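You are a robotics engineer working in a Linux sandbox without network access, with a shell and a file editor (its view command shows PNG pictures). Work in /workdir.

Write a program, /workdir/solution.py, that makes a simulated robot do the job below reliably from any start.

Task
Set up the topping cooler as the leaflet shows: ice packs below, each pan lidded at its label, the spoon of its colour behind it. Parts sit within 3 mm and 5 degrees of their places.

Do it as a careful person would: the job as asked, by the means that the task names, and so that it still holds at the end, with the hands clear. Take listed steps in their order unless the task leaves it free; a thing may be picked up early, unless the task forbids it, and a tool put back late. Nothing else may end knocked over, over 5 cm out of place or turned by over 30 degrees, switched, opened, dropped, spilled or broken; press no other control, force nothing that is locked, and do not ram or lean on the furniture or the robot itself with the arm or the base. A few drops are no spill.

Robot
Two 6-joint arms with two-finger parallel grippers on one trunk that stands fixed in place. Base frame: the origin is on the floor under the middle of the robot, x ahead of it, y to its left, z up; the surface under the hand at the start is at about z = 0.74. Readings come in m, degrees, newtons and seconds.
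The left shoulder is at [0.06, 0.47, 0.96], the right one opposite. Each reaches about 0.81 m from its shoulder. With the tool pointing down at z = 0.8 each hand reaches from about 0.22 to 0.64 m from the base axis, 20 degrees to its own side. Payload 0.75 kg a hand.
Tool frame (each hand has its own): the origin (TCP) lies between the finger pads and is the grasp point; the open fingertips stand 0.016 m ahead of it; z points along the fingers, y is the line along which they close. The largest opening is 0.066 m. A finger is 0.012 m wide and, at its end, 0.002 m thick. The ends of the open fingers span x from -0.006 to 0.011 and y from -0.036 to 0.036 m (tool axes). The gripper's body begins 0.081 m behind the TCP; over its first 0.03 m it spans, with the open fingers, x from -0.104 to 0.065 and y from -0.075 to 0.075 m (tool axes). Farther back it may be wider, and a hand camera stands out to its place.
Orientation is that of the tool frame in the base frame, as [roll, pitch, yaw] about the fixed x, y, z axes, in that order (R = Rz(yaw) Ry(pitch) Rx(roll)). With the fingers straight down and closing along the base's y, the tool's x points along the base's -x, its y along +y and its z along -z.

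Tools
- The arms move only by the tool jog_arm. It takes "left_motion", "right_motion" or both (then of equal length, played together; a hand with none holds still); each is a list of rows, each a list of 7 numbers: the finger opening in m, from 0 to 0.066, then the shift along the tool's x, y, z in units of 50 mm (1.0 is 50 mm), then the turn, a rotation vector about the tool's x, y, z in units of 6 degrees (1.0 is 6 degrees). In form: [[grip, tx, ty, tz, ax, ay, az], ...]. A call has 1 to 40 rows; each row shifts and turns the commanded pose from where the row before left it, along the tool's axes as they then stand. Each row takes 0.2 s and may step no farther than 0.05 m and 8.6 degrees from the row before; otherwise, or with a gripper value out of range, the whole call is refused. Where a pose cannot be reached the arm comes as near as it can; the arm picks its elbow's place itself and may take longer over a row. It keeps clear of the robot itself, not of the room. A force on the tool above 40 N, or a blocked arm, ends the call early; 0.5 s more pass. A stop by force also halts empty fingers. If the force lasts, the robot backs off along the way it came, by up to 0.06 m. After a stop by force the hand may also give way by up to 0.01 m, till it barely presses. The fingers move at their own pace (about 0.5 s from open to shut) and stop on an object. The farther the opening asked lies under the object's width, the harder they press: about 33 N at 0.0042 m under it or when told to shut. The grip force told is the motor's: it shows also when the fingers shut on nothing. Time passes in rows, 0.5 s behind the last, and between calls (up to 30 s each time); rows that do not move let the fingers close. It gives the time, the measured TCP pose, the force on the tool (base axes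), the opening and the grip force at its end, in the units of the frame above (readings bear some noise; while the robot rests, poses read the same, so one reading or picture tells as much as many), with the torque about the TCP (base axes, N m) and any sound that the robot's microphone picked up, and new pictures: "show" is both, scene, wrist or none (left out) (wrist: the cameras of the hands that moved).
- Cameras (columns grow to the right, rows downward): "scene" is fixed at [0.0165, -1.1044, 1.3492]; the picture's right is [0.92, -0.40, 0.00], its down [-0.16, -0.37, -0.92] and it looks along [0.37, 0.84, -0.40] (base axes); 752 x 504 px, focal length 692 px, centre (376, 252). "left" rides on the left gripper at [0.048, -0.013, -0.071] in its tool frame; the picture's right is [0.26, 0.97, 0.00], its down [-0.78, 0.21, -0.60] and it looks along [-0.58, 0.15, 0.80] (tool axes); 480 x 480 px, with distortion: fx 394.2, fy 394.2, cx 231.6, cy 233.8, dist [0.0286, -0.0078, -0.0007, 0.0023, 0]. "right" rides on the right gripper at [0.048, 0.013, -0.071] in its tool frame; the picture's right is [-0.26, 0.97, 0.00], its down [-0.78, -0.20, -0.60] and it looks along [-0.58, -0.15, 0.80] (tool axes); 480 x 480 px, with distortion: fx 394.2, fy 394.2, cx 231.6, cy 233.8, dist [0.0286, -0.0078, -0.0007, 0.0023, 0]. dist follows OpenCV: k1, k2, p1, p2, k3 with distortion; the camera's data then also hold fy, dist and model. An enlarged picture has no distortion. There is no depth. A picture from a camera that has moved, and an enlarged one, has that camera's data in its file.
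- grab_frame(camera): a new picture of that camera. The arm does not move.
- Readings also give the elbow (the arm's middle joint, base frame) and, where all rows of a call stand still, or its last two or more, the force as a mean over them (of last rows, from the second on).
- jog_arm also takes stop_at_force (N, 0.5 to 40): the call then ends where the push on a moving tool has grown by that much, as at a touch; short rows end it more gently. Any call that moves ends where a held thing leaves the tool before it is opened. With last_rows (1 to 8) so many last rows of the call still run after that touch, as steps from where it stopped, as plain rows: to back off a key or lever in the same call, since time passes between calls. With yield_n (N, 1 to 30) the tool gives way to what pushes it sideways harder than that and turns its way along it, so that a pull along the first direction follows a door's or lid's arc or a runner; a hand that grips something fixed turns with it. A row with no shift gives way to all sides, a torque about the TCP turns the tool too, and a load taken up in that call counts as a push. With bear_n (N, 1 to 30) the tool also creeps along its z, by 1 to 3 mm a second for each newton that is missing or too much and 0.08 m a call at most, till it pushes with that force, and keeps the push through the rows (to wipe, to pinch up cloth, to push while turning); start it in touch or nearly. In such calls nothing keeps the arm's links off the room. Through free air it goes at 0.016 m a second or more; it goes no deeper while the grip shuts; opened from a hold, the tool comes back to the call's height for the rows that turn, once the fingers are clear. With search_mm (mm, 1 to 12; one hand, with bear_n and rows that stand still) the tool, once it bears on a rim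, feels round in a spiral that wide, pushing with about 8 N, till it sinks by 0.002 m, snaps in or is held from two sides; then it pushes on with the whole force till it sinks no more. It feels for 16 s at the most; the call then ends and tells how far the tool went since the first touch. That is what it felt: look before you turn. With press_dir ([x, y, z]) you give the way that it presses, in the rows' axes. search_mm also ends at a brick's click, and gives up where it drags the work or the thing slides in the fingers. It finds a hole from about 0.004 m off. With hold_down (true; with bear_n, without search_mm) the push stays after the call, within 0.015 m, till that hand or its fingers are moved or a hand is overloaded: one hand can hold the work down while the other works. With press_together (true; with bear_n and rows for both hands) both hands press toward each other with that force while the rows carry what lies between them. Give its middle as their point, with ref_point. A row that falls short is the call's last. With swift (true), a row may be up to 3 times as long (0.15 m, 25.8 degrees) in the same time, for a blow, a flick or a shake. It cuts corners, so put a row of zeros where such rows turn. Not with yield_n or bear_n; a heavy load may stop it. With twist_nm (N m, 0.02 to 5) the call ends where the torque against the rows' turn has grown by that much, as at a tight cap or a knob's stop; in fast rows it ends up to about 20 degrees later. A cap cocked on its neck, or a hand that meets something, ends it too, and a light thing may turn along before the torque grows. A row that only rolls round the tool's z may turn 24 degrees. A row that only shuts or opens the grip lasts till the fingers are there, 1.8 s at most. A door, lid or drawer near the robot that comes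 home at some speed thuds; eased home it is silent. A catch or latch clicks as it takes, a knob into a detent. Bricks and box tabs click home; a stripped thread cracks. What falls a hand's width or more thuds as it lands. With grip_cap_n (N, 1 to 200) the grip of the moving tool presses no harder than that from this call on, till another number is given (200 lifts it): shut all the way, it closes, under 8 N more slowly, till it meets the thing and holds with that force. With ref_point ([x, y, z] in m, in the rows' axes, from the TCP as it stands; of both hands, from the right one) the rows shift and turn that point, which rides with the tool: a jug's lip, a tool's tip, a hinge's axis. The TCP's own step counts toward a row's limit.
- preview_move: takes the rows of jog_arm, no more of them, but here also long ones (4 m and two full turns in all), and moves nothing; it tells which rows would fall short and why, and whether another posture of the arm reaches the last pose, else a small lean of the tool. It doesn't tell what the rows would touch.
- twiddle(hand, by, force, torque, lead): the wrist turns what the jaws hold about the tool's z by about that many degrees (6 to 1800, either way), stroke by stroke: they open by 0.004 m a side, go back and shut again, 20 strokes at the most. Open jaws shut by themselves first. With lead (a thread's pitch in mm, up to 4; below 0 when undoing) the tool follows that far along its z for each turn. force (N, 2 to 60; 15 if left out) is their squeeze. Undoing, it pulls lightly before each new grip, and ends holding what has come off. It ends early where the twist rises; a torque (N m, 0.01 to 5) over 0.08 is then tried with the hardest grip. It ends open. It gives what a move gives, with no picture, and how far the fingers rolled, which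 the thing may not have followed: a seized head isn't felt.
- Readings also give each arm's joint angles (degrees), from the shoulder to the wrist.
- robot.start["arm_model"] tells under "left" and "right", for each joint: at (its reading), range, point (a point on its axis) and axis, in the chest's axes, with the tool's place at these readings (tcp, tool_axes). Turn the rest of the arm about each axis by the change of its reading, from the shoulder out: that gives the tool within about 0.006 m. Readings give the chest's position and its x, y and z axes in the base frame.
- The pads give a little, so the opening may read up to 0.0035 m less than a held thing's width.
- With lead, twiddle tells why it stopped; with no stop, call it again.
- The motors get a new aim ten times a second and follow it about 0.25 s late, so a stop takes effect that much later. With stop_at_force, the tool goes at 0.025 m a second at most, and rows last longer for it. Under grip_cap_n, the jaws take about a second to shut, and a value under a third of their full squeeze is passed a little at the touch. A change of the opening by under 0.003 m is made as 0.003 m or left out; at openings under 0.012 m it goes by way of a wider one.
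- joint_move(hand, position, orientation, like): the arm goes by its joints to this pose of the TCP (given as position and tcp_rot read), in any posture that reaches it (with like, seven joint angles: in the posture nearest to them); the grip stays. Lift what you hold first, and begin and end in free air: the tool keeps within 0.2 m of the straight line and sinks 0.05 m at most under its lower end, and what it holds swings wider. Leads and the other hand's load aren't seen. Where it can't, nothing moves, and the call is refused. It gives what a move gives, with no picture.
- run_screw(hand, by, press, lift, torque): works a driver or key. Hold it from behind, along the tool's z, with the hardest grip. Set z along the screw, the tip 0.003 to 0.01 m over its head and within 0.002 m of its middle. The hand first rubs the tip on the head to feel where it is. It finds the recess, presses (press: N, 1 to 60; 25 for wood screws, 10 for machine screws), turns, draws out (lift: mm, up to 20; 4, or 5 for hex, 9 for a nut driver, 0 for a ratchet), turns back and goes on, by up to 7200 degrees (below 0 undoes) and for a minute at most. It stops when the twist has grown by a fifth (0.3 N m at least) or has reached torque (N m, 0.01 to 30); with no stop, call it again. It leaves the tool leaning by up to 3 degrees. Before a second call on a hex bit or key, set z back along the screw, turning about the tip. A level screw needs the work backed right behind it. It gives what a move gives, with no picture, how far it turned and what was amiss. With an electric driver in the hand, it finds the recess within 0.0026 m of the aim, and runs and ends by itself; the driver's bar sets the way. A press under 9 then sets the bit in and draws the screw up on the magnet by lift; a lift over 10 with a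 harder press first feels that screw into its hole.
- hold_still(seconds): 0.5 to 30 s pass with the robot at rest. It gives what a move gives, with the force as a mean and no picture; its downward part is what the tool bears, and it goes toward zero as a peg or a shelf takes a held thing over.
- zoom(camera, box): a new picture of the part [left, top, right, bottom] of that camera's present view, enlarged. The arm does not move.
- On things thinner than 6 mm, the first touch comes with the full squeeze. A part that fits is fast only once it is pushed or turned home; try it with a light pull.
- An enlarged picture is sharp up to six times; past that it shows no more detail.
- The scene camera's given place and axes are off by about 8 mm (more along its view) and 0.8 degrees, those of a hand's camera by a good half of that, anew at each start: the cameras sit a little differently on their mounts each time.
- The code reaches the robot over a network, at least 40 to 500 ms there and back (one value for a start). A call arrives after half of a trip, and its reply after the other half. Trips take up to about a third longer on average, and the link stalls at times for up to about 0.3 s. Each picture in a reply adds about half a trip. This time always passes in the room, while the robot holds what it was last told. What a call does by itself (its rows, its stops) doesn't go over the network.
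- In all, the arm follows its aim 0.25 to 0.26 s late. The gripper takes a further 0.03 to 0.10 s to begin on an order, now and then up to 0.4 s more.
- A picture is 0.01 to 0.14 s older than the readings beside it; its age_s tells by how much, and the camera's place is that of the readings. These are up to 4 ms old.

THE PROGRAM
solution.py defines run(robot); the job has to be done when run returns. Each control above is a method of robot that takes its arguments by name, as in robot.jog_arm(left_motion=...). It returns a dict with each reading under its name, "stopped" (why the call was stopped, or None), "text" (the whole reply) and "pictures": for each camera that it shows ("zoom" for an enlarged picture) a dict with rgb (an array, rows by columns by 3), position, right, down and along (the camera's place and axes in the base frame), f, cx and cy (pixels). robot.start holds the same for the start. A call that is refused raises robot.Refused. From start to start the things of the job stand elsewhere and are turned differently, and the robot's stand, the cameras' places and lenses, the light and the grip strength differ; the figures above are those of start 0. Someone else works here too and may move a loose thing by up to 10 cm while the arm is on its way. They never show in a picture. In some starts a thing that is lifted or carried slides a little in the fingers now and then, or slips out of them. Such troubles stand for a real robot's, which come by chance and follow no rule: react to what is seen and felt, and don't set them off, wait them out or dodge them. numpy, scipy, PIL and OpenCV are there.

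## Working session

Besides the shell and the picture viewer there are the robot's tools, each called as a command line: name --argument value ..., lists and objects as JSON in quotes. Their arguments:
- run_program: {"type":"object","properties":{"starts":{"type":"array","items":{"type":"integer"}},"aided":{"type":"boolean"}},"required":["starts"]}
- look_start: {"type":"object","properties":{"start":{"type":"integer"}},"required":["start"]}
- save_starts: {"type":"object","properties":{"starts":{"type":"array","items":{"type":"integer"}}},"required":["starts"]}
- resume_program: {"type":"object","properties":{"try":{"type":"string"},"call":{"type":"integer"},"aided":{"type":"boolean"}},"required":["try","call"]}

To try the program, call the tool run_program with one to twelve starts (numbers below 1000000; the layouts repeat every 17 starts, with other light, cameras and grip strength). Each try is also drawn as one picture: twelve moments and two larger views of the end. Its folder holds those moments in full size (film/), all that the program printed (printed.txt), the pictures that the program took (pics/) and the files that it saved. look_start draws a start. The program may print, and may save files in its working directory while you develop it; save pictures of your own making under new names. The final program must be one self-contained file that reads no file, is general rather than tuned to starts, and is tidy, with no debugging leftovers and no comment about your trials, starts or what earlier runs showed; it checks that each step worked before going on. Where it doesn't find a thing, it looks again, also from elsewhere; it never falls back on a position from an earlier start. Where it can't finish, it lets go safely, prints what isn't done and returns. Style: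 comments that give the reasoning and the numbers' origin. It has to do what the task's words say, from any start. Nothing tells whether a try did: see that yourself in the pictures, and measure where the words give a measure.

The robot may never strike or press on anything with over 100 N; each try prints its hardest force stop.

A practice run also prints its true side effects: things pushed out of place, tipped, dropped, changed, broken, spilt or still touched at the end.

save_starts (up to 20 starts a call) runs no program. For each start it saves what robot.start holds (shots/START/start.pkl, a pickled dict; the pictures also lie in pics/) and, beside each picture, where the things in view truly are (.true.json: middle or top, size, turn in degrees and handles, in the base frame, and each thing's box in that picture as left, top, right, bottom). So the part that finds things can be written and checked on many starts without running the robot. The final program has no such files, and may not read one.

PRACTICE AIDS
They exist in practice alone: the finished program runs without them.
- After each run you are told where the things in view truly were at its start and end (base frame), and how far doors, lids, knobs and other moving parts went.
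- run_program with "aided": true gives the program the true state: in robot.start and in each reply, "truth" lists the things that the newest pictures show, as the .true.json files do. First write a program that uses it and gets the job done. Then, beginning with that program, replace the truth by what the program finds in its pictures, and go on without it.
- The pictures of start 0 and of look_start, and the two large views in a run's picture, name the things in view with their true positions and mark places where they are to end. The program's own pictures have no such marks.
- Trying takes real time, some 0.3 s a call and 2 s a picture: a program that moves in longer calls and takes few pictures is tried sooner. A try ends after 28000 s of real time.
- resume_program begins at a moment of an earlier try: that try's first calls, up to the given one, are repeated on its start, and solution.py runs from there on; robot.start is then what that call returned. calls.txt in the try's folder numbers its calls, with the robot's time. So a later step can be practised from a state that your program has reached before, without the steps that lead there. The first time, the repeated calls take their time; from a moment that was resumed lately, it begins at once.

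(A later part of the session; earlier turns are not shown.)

```bash
cd /workdir && cat src/p7_search.py
```

```text
# ---------------------------------------------------------------------------- finding things

COLOURS = ('red', 'blue', 'brown')
LYING = pose((-65 * MM, 0, 5 * MM), rot_y(np.pi / 2))       # a spoon on its back, from its spot on the counter
# For each kind: its colour class (None: its own colour) and the mean height of what has that colour, mm.
LOOKS = {'cooler': ('dark', 36), 'leaflet': ('pale', 3), 'frame': ('pale', 10), 'stand': ('pale', 30),
         'lid': ('pale', 9), 'ice pack': ('cyan', 12), 'pan': (None, 48), 'spoon': (None, 6)}
CELL = 3 * MM
MAP = np.stack(np.meshgrid(np.arange(0.19, 0.96, CELL), np.arange(-0.66, 0.66, CELL), [TABLE]), -1)[:, :, 0]


def colour_classes(world, view):
    """Masks of the picture's colours.  They are taken relative to the counter's beige, which
    cancels exposure and colour cast; white and grey things are then 0.15 to 0.4 less warm."""
    if view.classes is None:
        spots = apply(inv(world.camera(view.camera, view.readings)), MAP[::3, ::3].reshape(-1, 3))
        seen = np.log(view.colours(view.project(spots)[None])[0] + 8)[view.inside(spots)]
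        warm, red = seen[:, 0] - seen[:, 2], seen[:, 0] - seen[:, 1]
        beige = seen[(warm > 0.13) & (warm < 0.55) & (red < 0.75 * warm) & (seen.mean(1) > np.log(85))]
        if len(beige) > 60:
            world.counter_colour[view.camera] = np.median(beige, 0)
        r, g, b = np.moveaxis(np.log(np.maximum(view.image, 0) + 8) - world.counter_colour[view.camera], 2, 0)
        light, warm, red = (r + g + b) / 3, r - b, r - g
        grey = (warm < -0.13) & (warm > -0.43)
        cyan = (warm < -0.43) & (red < 0.5 * warm) & (light > -0.7)
        view.classes = {'bare': (np.abs(warm) < 0.11) & (np.abs(red) < 0.05) & (light > -0.7),
                        'pale': grey & (light > -0.5), 'dark': grey & (light < -0.25), 'cyan': cyan,
                        'blue': (warm < -0.43) & ~cyan, 'red': red > 0.45,
                        'brown': (red > 0.06) & (red < 0.45) & (light < -0.25)}
    return view.classes


def colour_at(world, views, points, thing=None):
    """For each colour class, its share among the sightings of these points; None if there are few."""
    votes = []
    for view in views:
        p = apply(inv(world.camera(view.camera, view.readings)), points)
        p = p[view.inside(p)]
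        u, v = view.project(p[world.visibility(view, thing)(p)]).round().astype(int).T
        votes.append([mask[v, u] for mask in colour_classes(world, view).values()])
    votes = np.concatenate(votes, 1)
    return dict(zip(views[0].classes, votes.mean(1))) if votes.shape[1] > len(points) / 4 else None


def colour_of(thing):
    return LOOKS[thing.kind][0] or thing.colour


def coloured_points(thing):
    """Points on what has the thing's colour, which for a pan is only its collar."""
    return thing.shape.skin[thing.shape.skin[:, 2] > 37 * MM] if thing.kind == 'pan' else thing.shape.skin


def outlines(world, view, things):
    """A picture that is 1 where these things are, else 0."""
    back, mask = inv(world.camera(view.camera, view.readings)), np.zeros(view.size[::-1], np.float32)
    for thing in things:
        for box in thing.shape.boxes:
            points = apply(back @ thing.pose(view.readings), corners(*box)).reshape(8, 3)
            if points[:, 2].min() > 0.01:
                cv2.fillConvexPoly(mask, cv2.convexHull(view.project(points).round().astype(np.int32)), 1)
    return mask


def colour_map(world, views, thing):
    """A plan of the counter: 1 where the thing's colour shows, -1 where another does, 0 where
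    the robot or a known thing is in the way."""
    total, count = np.zeros((2, *MAP.shape[:2]), np.float32)
    for view in views:
        back = inv(world.camera(view.camera, view.readings))
        free = (world.robot_depth(view) > 8) * (1 - outlines(world, view, [t for t in world.things if t is not thing]))
        points = apply(back, MAP + UP * LOOKS[thing.kind][1] * MM)
        pixel = view.project(points)
        # A view counts by how steeply it looks down, which is how true its plan is.
        weight = view.inside(points) * view.colours(pixel, free) * (unit(points) @ back[:3, 2]) ** 4
        total += weight * view.colours(pixel, colour_classes(world, view)[colour_of(thing)] * np.float32(2) - 1)
        count += weight
    return total / np.maximum(count, 0.02)


def candidates(world, views, thing, count):
    """The poses on the counter at which the thing's footprint fits its colour best."""
    plan = colour_map(world, views, thing)
    rest = LYING if thing.kind == 'spoon' else np.eye(4)
    boxes = thing.shape.boxes
    if thing.kind == 'leaflet':     # only its foot lies in the counter's plane
        boxes = [np.array([boxes[0, 0], boxes[0, 1] * (-0.7, 1, 1)])]
    # The cooler and the leaflet face the robot; the parts but the spoons look the same from both ends.
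    span = {'cooler': 40, 'leaflet': 40, 'spoon': 180}.get(thing.kind, 90)
    yaws, half = np.arange(-span, span, 5) * DEG, int(thing.shape.size / 2 / CELL) + 7
    scores = []
    for yaw in yaws:
        inner = np.zeros((2 * half + 1, 2 * half + 1), np.float32)
        for box in boxes:
            outline = apply(pose(rotation=rot_z(yaw)) @ rest, corners(*box)).reshape(8, 3)[:, :2] / CELL + half
            cv2.fillConvexPoly(inner, cv2.convexHull((outline * 8).round().astype(np.int32)), 1, shift=3)
        ring = cv2.dilate(inner, cv2.getStructuringElement(cv2.MORPH_ELLIPSE, (11, 11))) - inner
        scores.append(cv2.filter2D(plan, -1, inner / inner.sum() - 0.7 * ring / ring.sum(),
                                   borderType=cv2.BORDER_CONSTANT))
    best, turn = np.max(scores, 0), np.argmax(scores, 0)
    found = []
    least = max(0.6, 0.7 * best.max())      # a perfect match gives 1.7, a plain area of the colour 0.3
    while len(found) < count and best.max() > least:
        cell = np.unravel_index(best.argmax(), best.shape)
        found.append(on_table(*MAP[cell][:2], yaws[turn[cell]]) @ rest)
        best[np.linalg.norm(MAP - MAP[cell], axis=2) < 0.045] = 0
    return found


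def standing(mm, degrees):
    """The doubt about a thing that rests on the counter, whose height and level are known well."""
    return sigmas(np.array([mm, mm, 1.2]), np.array([0.2, 0.2, degrees]))


def trespasses(world, thing):
    """Does the thing, as now estimated, lie deep inside another?  Then the fit has slid onto that one."""
    middle = apply(thing.pose(), thing.shape.boxes.mean(1))
    hollow = {'lid': world.all('pan'), 'spoon': world.all('cooler') + world.all('stand')}.get(thing.kind, [])
    return any((box_distance(apply(back, middle), shape.boxes) < -1.5 * MM).mean() > 0.3
               for shape, back in world.obstacles([thing, *hollow]))


def locate(world, views, thing, guesses):
    """Try (pose, doubt) guesses for a thing against the pictures' edges, and keep the best one; of
    nearly equal ones, the first.  False, with nothing changed, if none is borne out.
    """
    before, best, outcome = world.belief.snapshot(), SUPPORT[thing.kind] + 0.05, None
    for T, doubt in guesses:
        thing.estimate.value = T
        # Doubts are given in level axes, also for a spoon that lies.
        world.belief.forget(thing.estimate, doubt, pose(thing.shape.middle * (thing.kind == 'spoon'), T[:3, :3].T))
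        fits = [(world.fit(view, thing), view) for view in views]
        fits = sorted([f for f in fits if f[0]], key=lambda f: -f[0].support * f[0].count)
        if fits:
            world.take_in(fits[0][1], thing, fits[0][0])
            # The other views are now judged strictly, against what the first one has found.
            again = [fits[0][0]] + [world.fit(view, thing, learn=True) for _, view in fits[1:4]]
            counts, supports = np.array([(f.count, f.support) for f in again if f]).T
            score = counts @ supports / (counts.sum() + 5)
            if score > best and not trespasses(world, thing):
                best, outcome = score + 0.02, world.belief.snapshot()
        world.belief.restore(before)
    world.belief.restore(outcome or before)
    return outcome is not None


def on_counter(world, views, thing):
    """Guesses for a thing that rests anywhere on the counter; a spoon may lie on either face."""
    doubt = standing(15, 4) if thing.kind in ('cooler', 'leaflet') else standing(6, 5)
    faces = (np.eye(4), HALF_TURN) if thing.kind == 'spoon' else (np.eye(4),)
    return [(T @ face, doubt) for T in candidates(world, views, thing, 4) for face in faces]


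def colour_space(world, views, thing, origin, size):
    """A grid of cells in the room: 1 where all views show the thing's colour, and down to -1 as
    they show others.  Where a known thing of that colour would explain it, it counts 0.3."""
    cells = (np.indices(size).reshape(3, -1).T * CELL + origin).astype(np.float32).reshape(-1, size[2], 3)
    alike = [t for t in world.things if t is not thing and colour_of(t) == colour_of(thing)]
    votes, backs = [], [inv(world.camera(view.camera, view.readings)).astype(np.float32) for view in views]
    for view, back in zip(views, backs):
        image = np.where(colour_classes(world, view)[colour_of(thing)], 1 - 0.7 * outlines(world, view, alike), -2)
        points = apply(back, cells)
        votes.append(view.colours(view.project(points), image.astype(np.float32)) * view.inside(points))
    votes = np.array(votes)
    likely = (votes > 0.2).sum(0) > 1
    votes = votes[:, likely]
    for vote, view, back in zip(votes, views, backs):
        visible, points = world.visibility(view, thing), apply(back, cells[likely])
        vote *= np.concatenate([visible(part) for part in np.array_split(points, len(points) // 20000 + 1)])
    space = np.full(likely.shape, -1, np.float32)
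    space[likely] = np.maximum(votes.sum(0) / np.maximum((votes != 0).sum(0), 2), -1)
    return space.reshape(size)


def tumbled(world, views, thing, near):
    """Guesses for a part that has fallen within 0.24 m of a point, and may lie aslant on other things.

    A crowd of random poses climbs toward the one that is best filled with the part's colour.
    """
    origin, size = np.r_[near[:2] - 0.24, TABLE - 2 * CELL], np.array([160, 160, 56])
    space, rng = colour_space(world, views, thing, origin, size), np.random.default_rng(0)
    marks = coloured_points(thing)
    middle = marks.mean(0)
    marks = rng.permutation(marks - middle)[:120] * 0.95
    seeds = np.argwhere(gaussian_filter(space, 1) > -0.1)
    if not len(seeds):
        return []
    count, spoon = 6000, thing.kind == 'spoon'
    places = origin + rng.choice(seeds, count) * CELL
    turns = (Rotation.from_rotvec(rng.uniform(-np.pi, np.pi, (count, 1)) * UP)
             * Rotation.from_rotvec(rng.normal(size=(count, 3)) * (1, 1, 0) * 15 * DEG)
             * Rotation.from_matrix(LYING[:3, :3] if spoon else np.eye(3))).as_matrix()
    for blur in (4, 2.5, 1.5, 1, 0.7):
        field = gaussian_filter(np.maximum(space, -0.3 if blur > 2 else -1), blur)

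        def score(places, turns):
            points = places[:, None] + marks @ turns.transpose(0, 2, 1)
            return map_coordinates(field, ((points - origin) / CELL).T, order=1, cval=-1).mean(0)

        scores = score(places, turns)
        for _ in range(int(30 / blur)):
            stride = rng.uniform(0, blur * CELL, (len(places), 1))
            moved = places + rng.normal(size=places.shape) * stride
            turned = turns @ Rotation.from_rotvec(rng.normal(size=places.shape) * stride / thing.shape.reach).as_matrix()
            trial = score(moved, turned)
            better = trial > scores
            places[better], turns[better], scores[better] = moved[better], turned[better], trial[better]
        best = np.argsort(-scores)[:len(places) * 2 // 5]
        places, turns = places[best], turns[best]
    found = []
    for place, R in zip(places, turns):
        T = pose(place - R @ middle, R)
        if (spoon or R[2, 2] > 0.3) and all(mismatch(thing.shape, T, other) > 5 * MM for other in found):
            found.append(T)
    faces = (np.eye(4), HALF_TURN) if spoon else (np.eye(4),)
    return [(T @ face, sigmas(3, 6)) for T in found[:4] for face in faces]


def mismatch(shape, A, B):
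    """How far a shape's corners at pose A lie from its corners at pose B, whichever way round."""
    return cKDTree(apply(A, shape.corners)).query(apply(B, shape.corners))[0].max()


# ---------------------------------------------------------------------------- looking round

# Places (m), headings and tilts (degrees) of the left hand that together show its half of the counter.
SURVEY = ((0.30, 0.38, 1.08, -5, -8), (0.47, 0.34, 1.03, -10, -8), (0.36, 0.16, 1.02, -25, -10),
          (0.28, 0.18, 1.05, 5, -14))


def look_round(world, arm, shift=0.0):
    """Pictures of an arm's half of the counter; shift moves all viewpoints outward."""
    poses = [pose((x - shift / 2, (y + shift) * arm.side, z), lean((heading + 200 * shift) * arm.side * DEG, tilt * DEG))
             for x, y, z, heading, tilt in SURVEY]
    return world.look_from(arm, [arm.reach(T, 1) for T in poses])


def look_down(world, arm, cooler):
    """A picture of the cooler from straight above, lengthwise between the fingers.  Opposite edges
    then show alike, so that the drawings' errors cancel.  It is in a list, which may be empty."""
    options, C = [], cooler.pose()
    for heading, tilt in itertools.product(range(0, 360, 10), range(-50, 1, 10)):
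        T = world.aim(arm, apply(C, UP * RIM * MM), heading * DEG, tilt * DEG, 0.28)
        q, camera = arm.reach(T, 1), inv(C) @ T @ arm.mount.value
        if q is not None:
            options.append((np.linalg.norm(camera[:2, 3]) / 0.015 + 4 * abs(camera[0, 1]) + strain(arm, q), q))
    for _, q in sorted(options, key=lambda o: o[0])[:6]:
        views = world.look_from(arm, [q])
        if views:
            return views
    return []


def calibrate_mount(world, arm, views):
    """Find the camera's true place on the hand from the fingers' outlines.  In the mean of several
    pictures the room blurs away, also where it is as dark as the fingers.  False if they do not show."""
    views = [view for view in views if view.camera == arm.name]
    if not views:
        return False
    mean = copy.copy(views[0])
    mean.image = np.mean([view.image for view in views], 0)
    relation = (lambda: inv(arm.mount.value)), [arm.mount]
    fit = fit_edges(draw_fingers(mean.readings[arm.name].opening), mean, *world.belief.expect(*relation),
                    lambda points: np.ones(len(points), bool))
    if fit is None or fit.support < 0.5:
        return False
    world.belief.fuse(*relation, fit.pose, fit.information)
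    return True


def look_at_cooler(world, arm, cooler, count=6):
    """Pictures of the cooler from postures as unlike as can be, so that each joint's offset shows."""
    obstacles, neighbour = world.obstacles(), world.keep_off(world.other(arm))
    options = []
    for heading, tilt, distance in itertools.product(range(0, 360, 15), range(-60, 61, 10), (0.27, 0.34)):
        T = world.aim(arm, cooler.pose()[:3, 3] + UP * 0.05, heading * DEG, tilt * DEG, distance)
        q = arm.reach(T, 1)
        if (q is not None and (T @ arm.mount.value)[2, 2] < -0.5 and abs(q[3]) < 120 * DEG
                and abs(q[5]) < 150 * DEG and world.room(arm, q, obstacles, neighbour) > 0.02):
            options.append(q)
    chosen = [arm.true_joints()]
    for _ in range(min(count, len(options))):
        chosen.append(max(options, key=lambda q: np.linalg.norm((q - chosen) * (2, 2, 2, 1, 1.5, 0.7), axis=1).min()))
    return world.look_from(arm, sorted(chosen[1:], key=lambda q: q[5]))


def calibrate_arms(world, cooler, views, ignorant):
    """Find the joints' offsets from all pictures of the cooler; False if they do not agree.

    A first fit, made with degrees of doubt, may settle on the wrong one of two close edges.  So
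    there are three rounds, each from the last one's result with less doubt, the best fits first.
    """
    unknowns = [cooler.estimate] + [arm.offset for arm in world.arms.values()]
    doubts = [standing(15, 3), Arm.OFFSET, Arm.OFFSET]
    for share in (1, 0.4, 0.2):
        values = [unknown.value for unknown in unknowns]
        world.belief.restore(ignorant)
        for unknown, value, doubt in zip(unknowns, values, doubts):
            unknown.value = value
            world.belief.forget(unknown, np.maximum(doubt * share, np.minimum(doubt, standing(2, 0.5))))
        cooler.estimate.value = on_table(*values[0][:2, 3], yaw_of(values[0]))
        for view in views:
            view.depth = None
        fits = [(world.fit(view, cooler), view) for view in views]
        supports = []
        for _, view in sorted([f for f in fits if f[0] and f[0].count > 100], key=lambda f: -f[0].support):
            for arm in world.arms.values():
                arm.unsettle(0)
            fit = world.fit(view, cooler, learn=True)
            supports.append(fit.support if fit else 0)
    for arm in world.arms.values():
        arm.unsettle(0)
    return len(supports) >= 6 and np.median(supports) > SUPPORT['cooler'] + 0.08
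```

```bash
cd /workdir && cat src/p8_plan.py src/p9a_hands.py
```

```text
# ---------------------------------------------------------------------------- planning

# tool: its pose in the thing's frame; width: of what it grips; opening: to come and go with.
Grip = namedtuple('Grip', 'tool width opening cost')
# A way to have the fingers on a thing that is at a pose.
Stance = namedtuple('Stance', 'cost arm grip thing joints')
# A part's way in one hand: to its seat (final), or to a spot on the counter.
Leg = namedtuple('Leg', 'cost take give final')
TIPS = np.array([2.25, 0, 16]) * MM     # the point between the fingertips, in tool axes
SLACK = 8 * MM                          # how much the fingers open to let go
LOOK, NEAR = 0.055, 0.024               # heights over a grip for the first and the last look
TOPPLING = pose((-65 * MM, 0, 0), rot_y(17 * DEG))      # a spoon with its weight 20 mm behind its tip


def make_grips(x, y, z, heading, width, opening, cost=0.0, steepest=60, deeper=0):
    """Grips with the fingertips' lowest corner at (x, y, z) mm, in all tilts and from both ends."""
    grips = []
    for turn, tilt in itertools.product((0, 180), range(-steepest, steepest + 1, 10)):
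        R = lean((heading + turn) * DEG, tilt * DEG)
        tip = np.array([x, y, z + 5 * abs(np.sin(tilt * DEG))]) + deeper * R[:, 2]      # the tips are 10 mm wide
        grips.append(Grip(pose(tip * MM - R @ TIPS, R), width * MM, opening * MM, cost))
    return grips


def askew(grip):
    """(tool pose, cost) turned or rolled about the fingertips.  A last resort, as the part then has
    to square up with the closing pads."""
    tip, level = apply(grip.tool, TIPS), np.cross(grip.tool[:3, 1], UP)
    for roll, yaw in itertools.product((0, 8, -8), (0, 12, -12, 24, -24)):
        turn = pose(tip + UP * abs(roll) * DEG * grip.opening / 2, rot_z(yaw * DEG) @ rot(level * roll * DEG))
        yield turn @ pose(-tip) @ grip.tool, abs(roll) / 3 + abs(yaw) / 6


# Grips cost more the farther they are from a part's middle, as it may then turn in the fingers.
GRIPS = {
    # By the front wall, with the tips 3 mm over the ledge inside it.
    'cooler': [g for y in range(-90, 91, 30) for g in make_grips(WELL - 72, y, LEDGE + 3, 90, 9, 28)],
    # The tips stay 3 mm over the cooler's ribs.
    'ice pack': [g for x in range(-36, 37, 12) for g in make_grips(x, 0, 9, 0, 54, 66, (x / 20) ** 2)],
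    # By a cross bar; a rail serves only to fetch a frame that lies far away.
    'frame': [g for x in (-39.5, 39.5) for y in (-36, -24, -12, 0, 12, 24, 36)
              for g in make_grips(x, y, 3.5, 90, 28.2, 42, (y / 24) ** 2)]
             + [g for y in (-58.2, 58.2) for g in make_grips(0, y, 3.5, 0, 13.6, 30, 4)],
    # By the collar, with the tips 8 mm over the frame.
    'pan': [g for x in (-14, 0, 14) for g in make_grips(x, 0, 42, 0, 58, 66, (x / 14) ** 2)],
    # By the knob's sides or ends.
    'lid': [g for x in (-6, 0, 6) for g in make_grips(x, 0, 13.5, 0, 14, 34, (x / 12) ** 2)]
           + make_grips(0, 0, 13.5, 90, 32, 50, 1.5),
    # By the handle's end, the tips ending just past its axis so that it can also be laid on the counter.
    # With the camera right over it, too little of it shows.
    'spoon': [g._replace(cost=g.cost + 4 * max(1 - abs(apply(g.tool, (0.048, 0, -0.071))[0]) / 0.04, 0))
              for z in (114, 102) for g in make_grips(0, 0, z, 0, 13.4, 36, (114 - z) / 12, 70, 1.5)],
}
# Heights over its seat, mm, at which a part is still free: for a look, and just over its guides.
ENTRY = {'ice pack': (66, 10), 'frame': (34, 17), 'pan': (52, 37), 'lid': (26, 9), 'spoon': (74, 60)}


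def releases(kind, seat):
    """(pose, cost) at which a part may be let go so that it ends on its seat, cheapest first.

    Far seats are out of reach unless the hand is higher, or leans farther toward the robot, than
    a square grip allows.  So an ice pack may be set down on one edge or corner, and a spoon may be
    turned a little in its slot and left to slide the last of the way.
    """
    found = [(seat, 0), (seat @ HALF_TURN, 0)]
    if kind == 'spoon':
        found = [(shifted(seat @ pose(rotation=rot_z(yaw * DEG) @ rot_y(2 * DEG)), UP * high * MM), high / 2 + abs(yaw))
                 for high in (0, 5, 10) for yaw in (0, 3, -3, 6, -6)]
    if kind == 'ice pack':
        found = []
        for roll, pitch in itertools.product((0, 4, -4, 8, -8), (0, 5, -5, 10, -10, 15, -15)):
            corner = pose(np.array([np.sign(pitch) * 48.5, -np.sign(roll) * 23, 4]) * MM)   # inside its rounding
            T = seat @ corner @ pose(rotation=rot((roll * DEG, 0, 0)) @ rot_y(pitch * DEG)) @ inv(corner)
            found += [(T @ turn, abs(roll) / 2 + abs(pitch) / 3) for turn in (np.eye(4), HALF_TURN)]
    return sorted(found, key=lambda f: f[1])


def strain(arm, q):
    """What speaks against a posture: a stretched arm is limp, a straight wrist unsteady, a joint
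    near its end leaves no room to correct, and a camera that looks level sees little."""
    read = (q - arm.offset.value) / DEG
    spare = np.minimum(read - arm.LOW / DEG, arm.HIGH / DEG - read)
    T = arm.fk(q)
    return (max(55 - read[2], 0) ** 2 / 250 + max(30 - abs(read[4]), 0) ** 2 / 200
            + (np.maximum(12 - spare[3:], 0) ** 2).sum() / 100 + 3 * (1 + T[2, 2])
            + 2 * (1 + (T @ arm.mount.value)[2, 2]) + 0.5 * (q[4] < 0))


class Planner:
    """Chooses hand, grip and, if no one grip serves for taking and placing, a spot in between.

    setbacks are (posture, cost) of earlier tries with this part, which are not repeated lightly.
    """

    def __init__(self, world, thing, setbacks):
        self.world, self.thing, self.setbacks = world, thing, setbacks
        self.obstacles = world.obstacles([thing])
        self.rest = LYING if thing.kind == 'spoon' else np.eye(4)
        # How it may be let go on a spot, and the cost.  No grip serves for both faces of a spoon
        # that lies, so one that is held from behind is stood on its tip and left to fall on its back.
        self.drops = [(self.rest, 0)] + [(TOPPLING, 10)] * (thing.kind == 'spoon')
        self.grips = [(arm, grip) for arm in world.arms.values() for grip in GRIPS[thing.kind]]

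    def stances(self, T, grips, rise, extra=0.0, ways=lambda grip: [(grip.tool, 0)]):
        """The reachable stances at a pose of the thing, cheapest first; clearance is not yet checked."""
        found = []
        for arm, grip in grips:
            for tool, cost in ways(grip):
                tool = T @ tool
                if tool[2, 2] > -0.3 or np.linalg.norm(arm.wrist(tool)) > 0.6:
                    continue
                for bend in (1, -1):
                    q = arm.reach(tool, bend)
                    above = None if q is None else arm.reach(shifted(tool, UP * rise), bend)
                    if above is not None and np.abs(above - q).max() < 60 * DEG:
                        shunned = sum(c for p, c in self.setbacks if np.abs(p - q).max() < 8 * DEG)
                        effort = (strain(arm, q) + strain(arm, above)) / 2
                        found.append(Stance(extra + cost + shunned + effort, arm, grip, T, q))
        return sorted(found, key=lambda s: s.cost + s.grip.cost)

    def cleared(self, stance, taking):
        """The stance with the cost of narrow gaps added, or None if the hand would touch something."""
        grip = stance.grip
        points, margin = stance.arm.body(stance.joints, grip.opening if taking else min(grip.width + SLACK, OPEN))
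        gap = self.world.distances(points, self.obstacles, 0.015)
        if grip is stance.arm.grip:
            gap += 2 * MM       # the margins were for the errors of taking, which are known by now
        else:                   # the open fingers are close to the thing itself by design
            gap = np.minimum(gap, self.world.distances(points, [(self.thing.shape, inv(stance.thing))]) + 1.5 * MM)
        gap -= margin
        tips, rest = gap[margin < 0.2 * MM].min(), gap[margin >= 0.2 * MM].min()
        if min(tips, rest) < 0.4 * MM:
            return None
        return stance._replace(cost=stance.cost + (max(2.5 * MM - tips, 0) + max(4 * MM - rest, 0)) / (2 * MM))

    def best(self, stances, taking, count=200):
        return list(itertools.islice(filter(None, (self.cleared(s, taking) for s in stances)), count))

    def takes(self, count=200):
        """The stances to begin with: for a held part the present one, with the grip as it truly is."""
        T = self.thing.pose()
        if self.thing.in_hand():
            arm = self.thing.holder
            arm.grip = arm.grip._replace(tool=inv(self.thing.estimate.value), cost=0)
            return [Stance(0, arm, arm.grip, T, arm.true_joints())]
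        return (self.best(self.stances(T, self.grips, LOOK), True, count)
                or self.best(self.stances(T, self.grips, LOOK, ways=askew), True))

    def gives(self, targets, grips):
        """The stances at the (pose, cost) targets; dear targets count only if the cheap ones will not do."""
        found = []
        for T, cost in targets:
            if cost < min([s.cost + s.grip.cost for s in found], default=np.inf):
                found += self.best(self.stances(T, grips, ENTRY[self.thing.kind][0] * MM, cost), False)
        return found

    def pair(self, takes, gives, final):
        """The cheapest leg with one hand and grip.  A pan must stay level on it, and no part
        should swing about as the wrist bends over."""
        legs = [Leg(a.cost + b.cost + a.grip.cost + np.abs(a.joints - b.joints).max() / 4
                    + 4 * (a.joints[4] * b.joints[4] < 0), a, b, final)
                for a in takes for b in gives if a.arm is b.arm and a.grip is b.grip]
        for leg in sorted(legs, key=lambda leg: leg.cost):
            if self.thing.kind != 'pan' or self.world.line(leg.take.arm, leg.take.joints, leg.give.joints):
                return leg
        return None

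    def spots(self):
        """Free spots on the counter in front of the robot, with 20 mm all round."""
        for y, x in itertools.product((0, 0.06, -0.06, 0.12, -0.12, 0.2, -0.2, 0.3, -0.3, 0.4), (0.3, 0.35, 0.4, 0.46)):
            for yaw in range(0, 360, 30):
                spot = on_table(x, y, yaw * DEG)
                points = apply(spot @ self.rest, self.thing.shape.skin)
                # The counter's near edge is at x = 0.15 to 0.2.
                if points[:, 0].min() > 0.23 and self.world.distances(points, self.obstacles, floor=False).min() > 0.02:
                    yield spot

    def at_spot(self, T, known, taking):
        """The best stances at a spot with the hands and grips of the known ones."""
        grips = list({(s.arm.name, id(s.grip)): (s.arm, s.grip) for s in known}.values())
        return self.best(self.stances(T, grips, LOOK), taking, 4)

    @staticmethod
    def varied(stances, rest):
        """The best few for each hand, of those whose grip also suits the thing at that rest on the counter."""
        def steep(s):
            return (rest @ s.grip.tool)[2, 2]

        ranked = sorted([s for s in stances if steep(s) < -0.3], key=lambda s: s.cost + s.grip.cost + 3 * steep(s))
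        return [s for name in ('left', 'right') for s in [s for s in ranked if s.arm.name == name][:10]]

    def plan(self, targets, patience):
        """The next leg: to one of the targets or, if that saves more than 'patience', by way of a spot."""
        takes, gives = self.takes(), self.gives(targets, self.grips)
        if not takes:
            raise Trouble(f'no hand can take the {self.thing.name}')
        own = self.gives(targets, [(takes[0].arm, takes[0].grip)]) if self.thing.in_hand() else gives
        best = self.pair(takes, own, True)
        bound = best.cost - patience if best else np.inf
        gives = self.varied(gives, self.rest)
        for drop, extra in self.drops:
            firsts = self.varied(takes, drop)
            first_least, second_least = (min([s.cost + s.grip.cost for s in group], default=50) for group in (firsts, gives))
            for spot in self.spots():
                if bound < first_least + extra + second_least + 2.5:    # no two legs can be much cheaper
                    break
                first = self.pair(firsts, self.at_spot(spot @ drop, firsts, False), False)
                if first and first.cost + extra + second_least < bound:
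                    # If no second leg exists, a spot near the middle at least brings the part within reach.
                    second = self.pair(self.at_spot(spot @ self.rest, gives, True), gives, True)
                    cost = first.cost + extra + (second.cost if second else 50 + 50 * abs(spot[1, 3]))
                    if cost < bound:
                        bound, best = cost, first
        if best is None:
            raise Trouble(f'there is no place to set down the {self.thing.name}')
        return best


# ---------------------------------------------------------------------------- measuring parts

# How a part may lie off its grip, along and about the tool's axes: the flat pads square it up, but
# it can swing about the line between them, and slide along them.
GRIPPED = sigmas(np.array([1.5, 0.4, 1.5]), np.array([1.0, 3, 1.0]))
SLID = sigmas(np.array([6, 0.6, 6]), np.array([1.5, 9, 1.5]))
SWUNG = sigmas(np.array([8, 2, 8]), np.array([5, 20, 5]))


def measure(world, views, thing, *doubts):
    """Measure a thing afresh, granting it the first of the doubts, or a later one if that fits
    clearly better.  They hold about the fingertips if it is held, else in level axes.

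    False, with nothing changed, if it does not show there; None if too little of it is in sight to tell.
    """
    before, needed, outcome, hidden = world.belief.snapshot(), 0, None, True
    about = (inv(thing.estimate.value) @ pose(TIPS * 0.6) if thing.in_hand()
             else pose(rotation=thing.pose()[:3, :3].T))
    for doubt in doubts:
        world.belief.forget(thing.estimate, doubt, about, keep=1)
        if thing.in_hand() and doubt is SLID:       # or else the arm is farther off than usual
            world.belief.forget(thing.holder.sway, 3 * Arm.SWAY, keep=1)
        fits = [fit for fit in (world.fit(view, thing, learn=True) for view in views) if fit]
        hidden = hidden and all(fit.count < 40 for fit in fits)
        if any(fit.support > SUPPORT[thing.kind] for fit in fits):
            counts, supports = np.array([(fit.count, fit.support) for fit in fits]).T
            score = np.average(supports, weights=np.sqrt(counts))
            if score > needed:
                # With more freedom some more edges are met by chance, the more so the fewer there are.
                needed, outcome = score + 0.03 + 0.4 / np.sqrt(counts.sum()), world.belief.snapshot()
        world.belief.restore(before)
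        if needed > 0.75:       # nothing will fit clearly better
            break
    world.belief.restore(outcome or before)
    return True if outcome else None if hidden else False


def apart(A, B):
    """Distance and angle between two poses."""
    step = between(A, B)
    return np.linalg.norm(step[:3]), np.linalg.norm(step[3:])


def from_aside(world, thing, width=0.24):
    return world.picture('scene', apply(thing.pose(), thing.shape.middle), width)


def look_at_holder(world, views, holder, but=None):
    """Measure the cooler or the stand, which is loose too, and the parts that are in it."""
    if measure(world, views[::-1], holder, standing(0.3, 0.08), standing(4, 2)) is False:
        raise Lost(holder)
    for part in world.things:
        if part.holder is holder and part is not but:
            measure(world, views[:1], part, sigmas(np.array([0.2, 0.2, 0]), np.array([0, 0, 0.1])))


def doubts_in_holder(thing, share):
    """A part on its seat can only shift and turn, a spoon also lean; a part off its seat may lie anyhow."""
    level = sigmas(np.array([1.5, 1.5, 0.1]), np.array([0.1, 0.1, 2]))
    return (sigmas(1.5, 2) if thing.kind == 'spoon' else level) * share, sigmas(2, 3), sigmas(4, 8)


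def look_at_part(world, arm, thing, share):
    """Measure a thing that is not held, after what it stands in.

    From close by the hand sees only a few of the cooler's many parallel edges, so there the scene
    camera has to look too.
    """
    views, doubts = [world.picture(arm.name)], (standing(2, 2) * share, standing(7, 7))
    if (thing.holder or thing).kind == 'cooler':
        views.append(from_aside(world, thing))
    if thing.holder:
        look_at_holder(world, views, thing.holder, thing)
        doubts = doubts_in_holder(thing, share)
    seen = measure(world, views, thing, *doubts)
    if seen is False or (seen is None and not thing.holder):
        raise Lost(thing)


def look_at_load(world, arm, share, cooler=None):
    """Measure the part in the fingers, and with it the cooler, so that the arm's errors cancel.
    False if the part does not show there."""
    thing, views = arm.load, [world.picture(arm.name)]
    if cooler:
        views.append(from_aside(world, thing))
        look_at_holder(world, views, cooler)
    seen = measure(world, views, thing, GRIPPED * share, SLID / 2, SLID)
    return seen is not False or bool(measure(world, views, thing, SWUNG))


def inspect(world, arm, cooler, latest=None):
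    """Measure the parts in the cooler, from above and from the side.  The latest must show."""
    views = look_down(world, arm, cooler) or [world.picture(arm.name)]
    views.append(from_aside(world, cooler, 0.27))
    if not measure(world, views[::-1], cooler, standing(1, 0.3), standing(4, 2)):
        raise Lost(cooler)
    for part in sorted((t for t in world.things if t.holder is cooler), key=lambda t: -t.rank):
        if part is latest:
            if not measure(world, views, part, *doubts_in_holder(part, 1)):
                raise Lost(part)
        elif part.kind not in ('lid', 'spoon'):
            measure(world, views, part, doubts_in_holder(part, 0.3)[0])
        elif measure(world, views, part, *doubts_in_holder(part, 0.3)) is False:
            raise Lost(part)    # these lie on top, where a falling part may knock them off


# ---------------------------------------------------------------------------- taking and placing

HOVER = 1.2 * MM    # a part is let go this far over its place, where nothing rubs while it is lined up


def descend(world, arm, over, start, end):
    """Go down from one height to another in stages, lest the hand stray or lean on something."""
    for height in np.linspace(start, end, int((start - end) / (13 * MM)) + 2)[1:]:
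        if world.settle(arm, over(height), 1.6 * MM, 3) > 4 * MM and world.settle(arm, over(height), 3 * MM, 2) > 4 * MM:
            raise Blocked(f'something is in the way of the {arm.name} hand')


def squared(T, grip, tool):
    """The pose that a part at T takes as the flat pads close on it: square to them, and centred."""
    middle, across = apply(T @ grip.tool, TIPS), tool[:3, 1]
    turn = np.cross((T @ grip.tool)[:3, 1], across)
    centring = across * ((tool[:3, 3] - middle) @ across)
    return pose(middle + centring, rot(unit(turn) * np.arcsin(np.linalg.norm(turn)))) @ shifted(T, -middle)


def grasp(world, thing, stance):
    """Shut the fingers on a thing.  False, with the hand over its place, if it is not as the plan had it."""
    arm, grip = stance.arm, stance.grip
    approach = inv(stance.thing) @ arm.fk(stance.joints)

    def over(height):
        return shifted(thing.pose() @ approach, UP * height)

    def as_planned(share):
        look_at_part(world, arm, thing, share)
        distance, angle = apart(stance.thing, thing.pose())
        return distance < 6 * MM and angle < 6 * DEG

    world.home(world.other(arm))
    world.set_fingers(arm, grip.opening)
    world.travel(arm, arm.ik(over(LOOK), np.sign(stance.joints[4])))
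    if not as_planned(1):
        return False
    world.settle(arm, over(NEAR), 2 * MM, 4)
    if not as_planned(0.4):
        return False
    world.settle(arm, over(NEAR), 1.6 * MM, 4)
    descend(world, arm, over, NEAR, 0)
    if not as_planned(0.4):
        rise(world, arm)
        return False
    world.settle(arm, over(0), 1.6 * MM, 3)
    world.set_fingers(arm, 0)
    # The pads give by up to 3.5 mm; a part that is gripped askew reads wider.
    if not grip.width - 6 * MM < arm.opening < (grip.width + grip.opening) / 2:
        world.set_fingers(arm, grip.opening)
        raise Lost(thing, 'was missed by the fingers')
    return True


def rise(world, arm):
    """Take the open fingers up, slowly while they are still beside what they held."""
    start = arm.tool()
    world.slide(arm, shifted(start, UP * NEAR), 8 * MM)
    world.slide(arm, shifted(start, UP * LOOK))


def drag(world, thing, stance, move):
    """Slide a thing over the counter, by a move in its own axes."""
    arm, bias = stance.arm, stance.arm.bias
    T, start = thing.pose(), arm.tool()
    end = T @ move @ inv(T) @ start
    try:
        world.slide(arm, end, 3 * MM)
        world.settle(arm, end, 4 * MM, 4)
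        # The arm is sprung by the pull; left so, it would jerk as the fingers open.
        arm.bias, arm.sense = bias, np.zeros(6)
        world.follow(arm, [arm.true_joints()])
    finally:
        arm.bias, T = bias, arm.tool() @ inv(start) @ T
        world.hand_over(thing, None, standing(3, 3), on_table(*T[:2, 3], yaw_of(T)))
        world.set_fingers(arm, stance.grip.opening)
    rise(world, arm)


def take(world, thing, stance):
    """Pick a part up, if it is as the plan had it."""
    arm, grip = stance.arm, stance.grip
    if not grasp(world, thing, stance):
        return
    tool, lift = arm.tool(), ENTRY[thing.kind][0] * MM if thing.holder else 0.03
    world.hand_over(thing, arm, sigmas(0.3, 0.3), squared(thing.pose(), grip, tool))
    arm.grip = grip._replace()
    world.slide(arm, shifted(tool, UP * lift))
    look_at_load(world, arm, 1)


def let_go(world, arm, holder):
    """Open the fingers, as wide as there is room, and rise clear."""
    obstacles, kind, grip = world.obstacles(), arm.load.kind, arm.grip
    world.hand_over(arm.load, holder, sigmas(0.5, 0.5))
    roomy = world.distances(arm.body(arm.true_joints(), grip.opening)[0], obstacles, floor=False).min() > 3 * MM
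    if kind == 'spoon' and holder:
        # It stands on a round tip, and only friction on the slot's back rim keeps it from tipping
        # sideways.  So the fingers first guide it, with 1.2 mm of play, till it has sunk against that.
        world.set_fingers(arm, grip.width + 2.4 * MM)
        world.robot.hold_still(seconds=1)
    world.set_fingers(arm, grip.opening if roomy else grip.width + SLACK)
    rise(world, arm)


def sunk(thing, rest):
    """Where a part that is let go comes to lie: as high and as level as at 'rest'."""
    T, middle = thing.pose(), thing.shape.middle
    turn = T[:3, :3] @ rest[:3, :3].T
    R = rot_z(np.arctan2(turn[1, 0], turn[0, 0])) @ rest[:3, :3]
    return pose(np.r_[apply(T, middle)[:2], apply(rest, middle)[2]] - R @ middle, R)


def put(world, thing, stance, cooler=None, seat=None):
    """Set a held part down: on its seat in the cooler, or else on the counter."""
    arm = thing.holder
    local = inv(cooler.pose()) @ stance.thing if cooler else None

    def goal():
        return cooler.pose() @ local if cooler else stance.thing

    def over(height):
        # A spoon's tip is at its front face; it is aimed 2 mm back, toward the slot's middle.
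        back = np.clip((height - 0.04) / 0.015, 0, 1) * 2 * MM * (thing.kind == 'spoon')
        return shifted(goal() @ pose((back, 0, 0)), UP * height) @ inv(thing.estimate.value)

    def look(share):
        if not look_at_load(world, arm, share, cooler) and cooler:
            raise Trouble(f'the {thing.name} does not show in the fingers')

    high, low = np.array(ENTRY[thing.kind] if cooler else (30, 12)) * MM
    world.home(world.other(arm))
    world.travel(arm, arm.ik(over(high), np.sign(stance.joints[4])))
    look(0.4)
    if cooler:
        world.settle(arm, over((high + low) / 2), 2 * MM, 4)
        world.settle(arm, over(low), 1.5 * MM, 4)
        look(0.2)
    world.settle(arm, over(low), (1.2 if cooler else 2) * MM, 12)
    # What is learnt while the part may rub on its guides does not hold for the way back.
    bias = arm.bias
    try:
        descend(world, arm, over, low, HOVER)
        for _ in range(3 if cooler else 0):
            world.settle(arm, over(HOVER), 1.0 * MM, 5)
            look(0.2)
            if world.settle(arm, over(HOVER), 1.3 * MM, 0) < 1.3 * MM:
                break
    except Blocked:
        if cooler:      # else the part has met the counter early, and may as well be let go
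            raise
    finally:
        arm.bias = bias
    rest = goal() if cooler is None else cooler.pose() @ seat
    rest = sunk(thing, rest @ pose(rotation=rot_y(2 * DEG)) if cooler and thing.kind == 'spoon' else rest)
    let_go(world, arm, cooler)
    world.hand_over(thing, cooler, sigmas(0.3, 0.2), rest)
```

```bash
cd /workdir && cat src/p9b_job.py
```

```text
# ---------------------------------------------------------------------------- the job

LIMIT = 2.9     # mm; the task allows 3


def match_colours(shares):
    """The order of the three colours that suits three sightings best; None if one is unclear."""
    if None in shares:
        return None
    order = max(itertools.permutations(COLOURS), key=lambda o: sum(s[c] for s, c in zip(shares, o)))
    return order if all(s[c] > 0.3 for s, c in zip(shares, order)) else None


class Job:
    def __init__(self, robot):
        self.world = World(robot)
        self.cooler, self.views = None, []
        self.seats, self.under = {}, {}     # for each part, in order: its seat, and the parts it covers

    # ---- getting to know the counter

    def look_again(self, attempt):
        """New pictures of the whole counter, from other places with each attempt."""
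        world, self.views = self.world, []
        for arm in world.arms.values():
            if not arm.load:
                world.home(world.other(arm))
                self.views += look_round(world, arm, (0, 0.06, -0.05)[attempt])
                if self.seats and self.cooler.pose() is not NOWHERE:
                    self.views += look_down(world, arm, self.cooler)
                world.home(arm)

    def insist(self, what, find):
        """The result of find() on the pictures at hand, or else on new ones."""
        for attempt in (1, 2, None):
            found = find()
            if found:
                return found
            if attempt is None:
                raise Trouble(f'{what() if callable(what) else what} cannot be found')
            self.look_again(attempt)

    def search(self, thing, views):
        return locate(self.world, views, thing, on_counter(self.world, views, thing))

    def calibrate(self):
        """Calibrate cameras and arms on the cooler, anew if it does not stand still meanwhile."""
        world = self.world
        self.cooler = cooler = world.add('cooler', None, NOWHERE, sigmas(1, 1))
        blank = world.belief.snapshot()
        for attempt in range(3):
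            world.belief.restore(blank)
            first = world.picture('scene')
            self.look_again(attempt)
            if not all(calibrate_mount(world, arm, self.views) for arm in world.arms.values()):
                continue
            ignorant = world.belief.snapshot()
            # Till the arms are calibrated, their pictures disagree by centimetres.
            if not any(self.search(cooler, [v for v in self.views if v.camera == name]) for name in world.arms):
                continue
            close = []
            for arm in world.arms.values():
                close += look_at_cooler(world, arm, cooler)
                world.home(arm)
            if (calibrate_arms(world, cooler, self.views + close, ignorant)
                    and all(measure(world, [from_aside(world, cooler, width)], cooler, np.zeros(6)) for width in (0.7, 0.3))
                    and measure(world, [first], cooler, np.zeros(6)) is not False):
                return close
        raise Trouble('the arms cannot be calibrated on the cooler')

    def discover(self):
        """Find the leaflet and the loose things.  What is found no longer confuses the search for
        the rest, so each set of pictures is gone through twice."""
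        wanted = ([('leaflet', None), ('frame', None)] + [('pan', colour) for colour in COLOURS]
                  + [('ice pack', None)] * 2 + [('stand', None)] + [('lid', None)] * 3)
        missing = [self.world.add(kind, colour, NOWHERE, sigmas(1, 1)) for kind, colour in wanted]

        def find():
            for _ in range(2):
                missing[:] = [thing for thing in missing if not self.search(thing, self.views)]
            return not missing
        self.insist(lambda: ', '.join(f'the {thing.name}' for thing in missing), find)

    def find_spoons(self, stand):
        """The spoons stand in the three slots of their stand, 5 mm up, and lean back by 5 degrees."""
        world = self.world
        if np.cos(yaw_of(stand.pose())) < 0:    # the stand looks the same from both sides; the spoons face the robot
            world.hand_over(stand, None, standing(1, 0.5), stand.pose() @ HALF_TURN)
        slots = [stand.pose() @ pose(np.array([x - 1.7, 0, 5]) * MM, rot_y(5 * DEG)) for x in (-45, 0, 45)]
        handle = np.array([(0, y, z) for y in (-2, 0, 2) for z in range(60, 125, 6)]) * MM
        colours = self.insist("the spoons' colours", lambda: match_colours(
            [colour_at(world, self.views, apply(T, handle)) for T in slots]))
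        for colour, T in zip(colours, slots):
            world.hand_over(world.add('spoon', colour, T, sigmas(1, 1)), stand, sigmas(1, 1.5))

    def survey(self):
        """Find everything, read the labels, and give each part its seat."""
        world, close = self.world, self.calibrate()
        self.discover()
        self.find_spoons(world.all('stand')[0])
        world.ceiling = TABLE

        # The coloured bands lie 12 mm over and under a label's middle.
        places = (-PITCH, 0, PITCH)
        bands = [np.array([(-90.7, y + k, z) for k in range(-28, 29, 7) for z in (33, 57)]) * MM for y in places]
        labels = self.insist("the labels' colours", lambda: match_colours(
            [colour_at(world, self.views + close, apply(self.cooler.pose(), band)) for band in bands]))

        def row(kind, x, ys, z, yaw=0):
            # Of parts that are all alike the nearest go first, which clears the way to the others.
            things = sorted(world.all(kind), key=lambda t: labels.index(t.colour) if t.colour else t.pose()[0, 3])
            self.seats.update({t: pose(np.array([x, y, z]) * MM, rot_z(yaw * DEG)) for t, y in zip(things, ys)})
            return things

        packs = row('ice pack', WELL, (-58, 58), FLOOR, 90)
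        frame, = row('frame', WELL, (0,), LEDGE, 90)
        pans = row('pan', WELL, places, LEDGE - 22)
        lids = row('lid', WELL, places, LEDGE + 32)
        row('spoon', SLOTS, places, SLOT_FLOOR)
        self.under = {frame: packs, **{pan: [frame] for pan in pans}, **{lid: [pan] for lid, pan in zip(lids, pans)}}

    # ---- when something goes wrong

    def back_off(self):
        """Bring hands that are down among the things straight up, and give stopped arms a known command."""
        world = self.world
        for arm in world.arms.values():
            for _ in range(4):
                above = shifted(arm.tool(), UP * 0.025)
                q = arm.ik(above, arm.bend())
                room = world.room(arm, arm.true_joints(), world.obstacles(), world.keep_off(world.other(arm)))
                if room > 0.012 or q is None or not arm.allowed(q, arm.SPARE / 2):
                    break
                world.slide(arm, above)
            if not arm.synced:
                world.synchronise(arm)

    def guesses(self, thing, last):
        """Where a lost thing may be.  A part may also have fallen on its seat, back into its slot, or
        on top of something."""
        world = self.world
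        found = on_counter(world, self.views, thing)
        if thing not in self.seats:
            return [(last, standing(3, 2))] + found
        views = self.views + [from_aside(world, self.cooler, 0.4)]
        for T in (last, thing.taken_from, self.cooler.pose() @ self.seats[thing]):
            shares = colour_at(world, views, apply(T, coloured_points(thing)), thing)
            if shares and shares[colour_of(thing)] > 0.5:
                found.append((T, sigmas(2, 3)))
        return found + tumbled(world, views, thing, last[:3, 3])

    def find_again(self, thing):
        world, last = self.world, thing.pose()
        world.hand_over(thing, None, sigmas(1, 1), NOWHERE)
        world.ceiling = world.CEILING
        self.look_again(0)
        self.insist(f'the {thing.name}', lambda: locate(world, self.views, thing, self.guesses(thing, last)))
        world.ceiling = TABLE
        if thing.kind == 'stand' and thing.pose()[:3, 0] @ last[:3, 0] < 0:
            world.hand_over(thing, None, standing(1, 0.5), thing.pose() @ HALF_TURN)
        for holder in [self.cooler] + world.all('stand') if thing in self.seats else ():
            over = apply(inv(holder.pose()) @ thing.pose(), thing.shape.middle) - holder.shape.middle
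            if (np.abs(over) < holder.shape.bounds[1] - holder.shape.middle)[:2].all():
                world.hand_over(thing, holder, sigmas(0.5, 0.7))

    def recover(self, trouble):
        """Get clear and find what is lost.  That may run into trouble of its own."""
        lost = []
        for _ in range(4):
            print(f'{trouble}; trying again')
            if isinstance(trouble, Lost) and trouble.thing not in lost:
                lost.append(trouble.thing)
            try:
                self.back_off()
                while lost:
                    self.find_again(lost[0])
                    lost.pop(0)
                return
            except Trouble as further:
                trouble = further
        raise trouble

    def finish(self):
        """Set down what a hand holds, and park both."""
        world = self.world
        for arm in world.arms.values():
            for _ in range(3):
                try:
                    self.back_off()
                    if arm.load:
                        put(world, arm.load, Planner(world, arm.load, []).plan([], 0).give)
                    world.home(arm)
                    break
                except Trouble as trouble:
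                    print(trouble)

    # ---- the cooler

    def awkwardness(self, place):
        """What the hardest spoon would cost to put in, with the cooler at that place and otherwise complete."""
        worst = 0
        for spoon in self.world.all('spoon'):
            planner = Planner(self.world, spoon, [])
            planner.obstacles = [(t.shape, inv(place @ T)) for t, T in [(self.cooler, np.eye(4)), *self.seats.items()]
                                 if t is not spoon]
            gives = planner.gives(releases('spoon', place @ self.seats[spoon]), planner.grips)
            # Out of reach, the nearer to a shoulder the better.
            far = min(np.linalg.norm((place @ self.seats[spoon])[:3, 3] - arm.shoulder) for arm in self.world.arms.values())
            worst = max(worst, min([s.cost + s.grip.cost for s in gives], default=50 * far))
        return worst

    def pulls(self, moved, setbacks):
        """(cost, stance, move) for the ways to pull the cooler, which has moved by that much already.

        The task allows 50 mm and 30 degrees, of which 43 and 20 are used.  The cooler slides on its
        corners, 0.145 m from its middle, so a pull off the middle turns it by lever x shift / 0.145^2.
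        """
        world, C = self.world, self.cooler.pose()
        obstacles, levers = world.obstacles([self.cooler]), {}
        for stance in Planner(world, self.cooler, setbacks).takes(1000):
            levers.setdefault(tuple(apply(stance.grip.tool, TIPS).round(2)[:2]), stance)
        for (lever, stance), length, angle in itertools.product(levers.items(), (0.02, 0.042), (-50, -25, 0, 25, 50)):
            shift = -length * rot_z(angle * DEG)[:, 0]
            move = pose(shift, rot_z((lever[0] * shift[1] - lever[1] * shift[0]) / 0.145 ** 2))
            total, yaw = np.linalg.norm((moved @ move)[:2, 3]), abs(yaw_of(moved @ move))
            if (total < 0.043 and yaw < 20 * DEG
                    and world.distances(apply(C @ move, self.cooler.shape.skin), obstacles, floor=False).min() > 0.008):
                yield self.awkwardness(C @ move) + stance.cost / 2 + 20 * total + 3 * yaw, stance, move

    def draw_near(self):
        """The spoon slots lie at the very end of the arms' reach, or beyond it.  While one is too
        awkward, the empty cooler is drawn a little nearer."""
        world, cooler, moved, setbacks = self.world, self.cooler, np.eye(4), []
        for _ in range(6):
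            now = self.awkwardness(cooler.pose())
            cost, stance, move = min(self.pulls(moved, setbacks) if now > 6.5 else (), key=lambda p: p[0],
                                     default=(now, None, None))
            if cost >= now:
                return
            try:
                if grasp(world, cooler, stance):
                    before = cooler.pose()
                    try:
                        drag(world, cooler, stance, move)
                        inspect(world, stance.arm, cooler)
                    finally:
                        moved = moved @ inv(before) @ cooler.pose()
            except Trouble as trouble:
                setbacks.append((stance.joints, 4))
                self.recover(trouble)

    # ---- the parts

    def offset(self, thing):
        """The way from where a part's middle belongs to where it is, and by how much the part is turned."""
        seat, middle = self.cooler.pose() @ self.seats[thing], thing.shape.middle
        turns = (np.eye(4),) if thing.kind == 'spoon' else (np.eye(4), HALF_TURN)
        return apply(thing.pose(), middle) - apply(seat, middle), min(apart(seat @ turn, thing.pose())[1] for turn in turns)

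    def base(self, thing):
        """A lid has to suit both the cooler and its pan, so this is how far its pan is off."""
        return self.offset(self.under[thing][0])[0] * (1, 1, 0) if thing.kind == 'lid' else np.zeros(3)

    def seated(self, thing, limit):
        """Is a part within that many mm and 4.5 degrees?  Up to 1.5 mm of height are the cameras' error."""
        way, angle = self.offset(thing)
        way[2] = max(abs(way[2]) - 1.5 * MM, 0)
        distance = max(np.linalg.norm(way), np.linalg.norm(way - self.base(thing)))
        return thing.holder is self.cooler and distance < limit * MM and angle < 4.5 * DEG

    def bring(self, thing):
        """Take a part and put it down, as often as it takes to have it on its seat.

        Of the task's 3 mm, one is at first kept for the measurement's error and for nudges by later
        parts.  Less for a spoon, which has to lean 2 mm back against its slot.
        """
        world, seat, setbacks = self.world, self.seats[thing], []
        limit, failures = 2.4 if thing.kind == 'spoon' else 1.8, 0
        for attempt in range(40):
            if self.seated(thing, min(limit, LIMIT)):
                return
            if not thing.in_hand():
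                failures = 0
            # A part that twice does not go in is set aside and taken anew.
            targets = releases(thing.kind, shifted(self.cooler.pose() @ seat, self.base(thing) / 2)) if failures < 2 else []
            leg = Planner(world, thing, setbacks).plan(targets, patience=5 + attempt)
            stance = leg.give if thing.in_hand() else leg.take
            try:
                if not thing.in_hand():
                    take(world, thing, stance)
                elif leg.final:
                    put(world, thing, stance, self.cooler, seat)
                    setbacks.append((stance.joints, 0.5))
                    limit += 0.25
                    inspect(world, stance.arm, self.cooler, thing)
                else:
                    put(world, thing, stance)
                    look_at_part(world, stance.arm, thing, 1)
            except Trouble as trouble:
                setbacks.append((stance.joints, 1 if isinstance(trouble, Lost) else 4))
                failures += 1
                self.recover(trouble)
        raise Trouble(f'the {thing.name} could not be seated')

    def unfinished(self):
        return [thing for thing in self.seats if not self.seated(thing, LIMIT)]

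    def work(self):
        """Bring each part in its turn, and again if it is pushed off while nothing covers it yet.
        When all are in, each hand has a last look."""
        world, inspectors = self.world, []
        self.draw_near()
        for _ in range(3 * len(self.seats)):
            covered = [t for top, under in self.under.items() if top.holder is self.cooler for t in under]
            wanting = [thing for thing in self.unfinished() if thing not in covered]
            if wanting:
                self.bring(wanting[0])
                inspectors = list(world.arms.values())
            elif inspectors:
                arm = inspectors.pop()
                try:
                    world.home(world.other(arm))
                    inspect(world, arm, self.cooler)
                except Trouble as trouble:
                    self.recover(trouble)


def run(robot):
    job = Job(robot)
    try:
        job.survey()
        job.work()
    except (Trouble, robot.Refused, ValueError, np.linalg.LinAlgError) as trouble:
        print(f'Giving up: {trouble}')
    job.finish()
    if not job.seats:
        print('Not done: nothing has been put into the cooler')
    elif job.unfinished():
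        print('Not done, as they are not in their places:', ', '.join(thing.name for thing in job.unfinished()))
```

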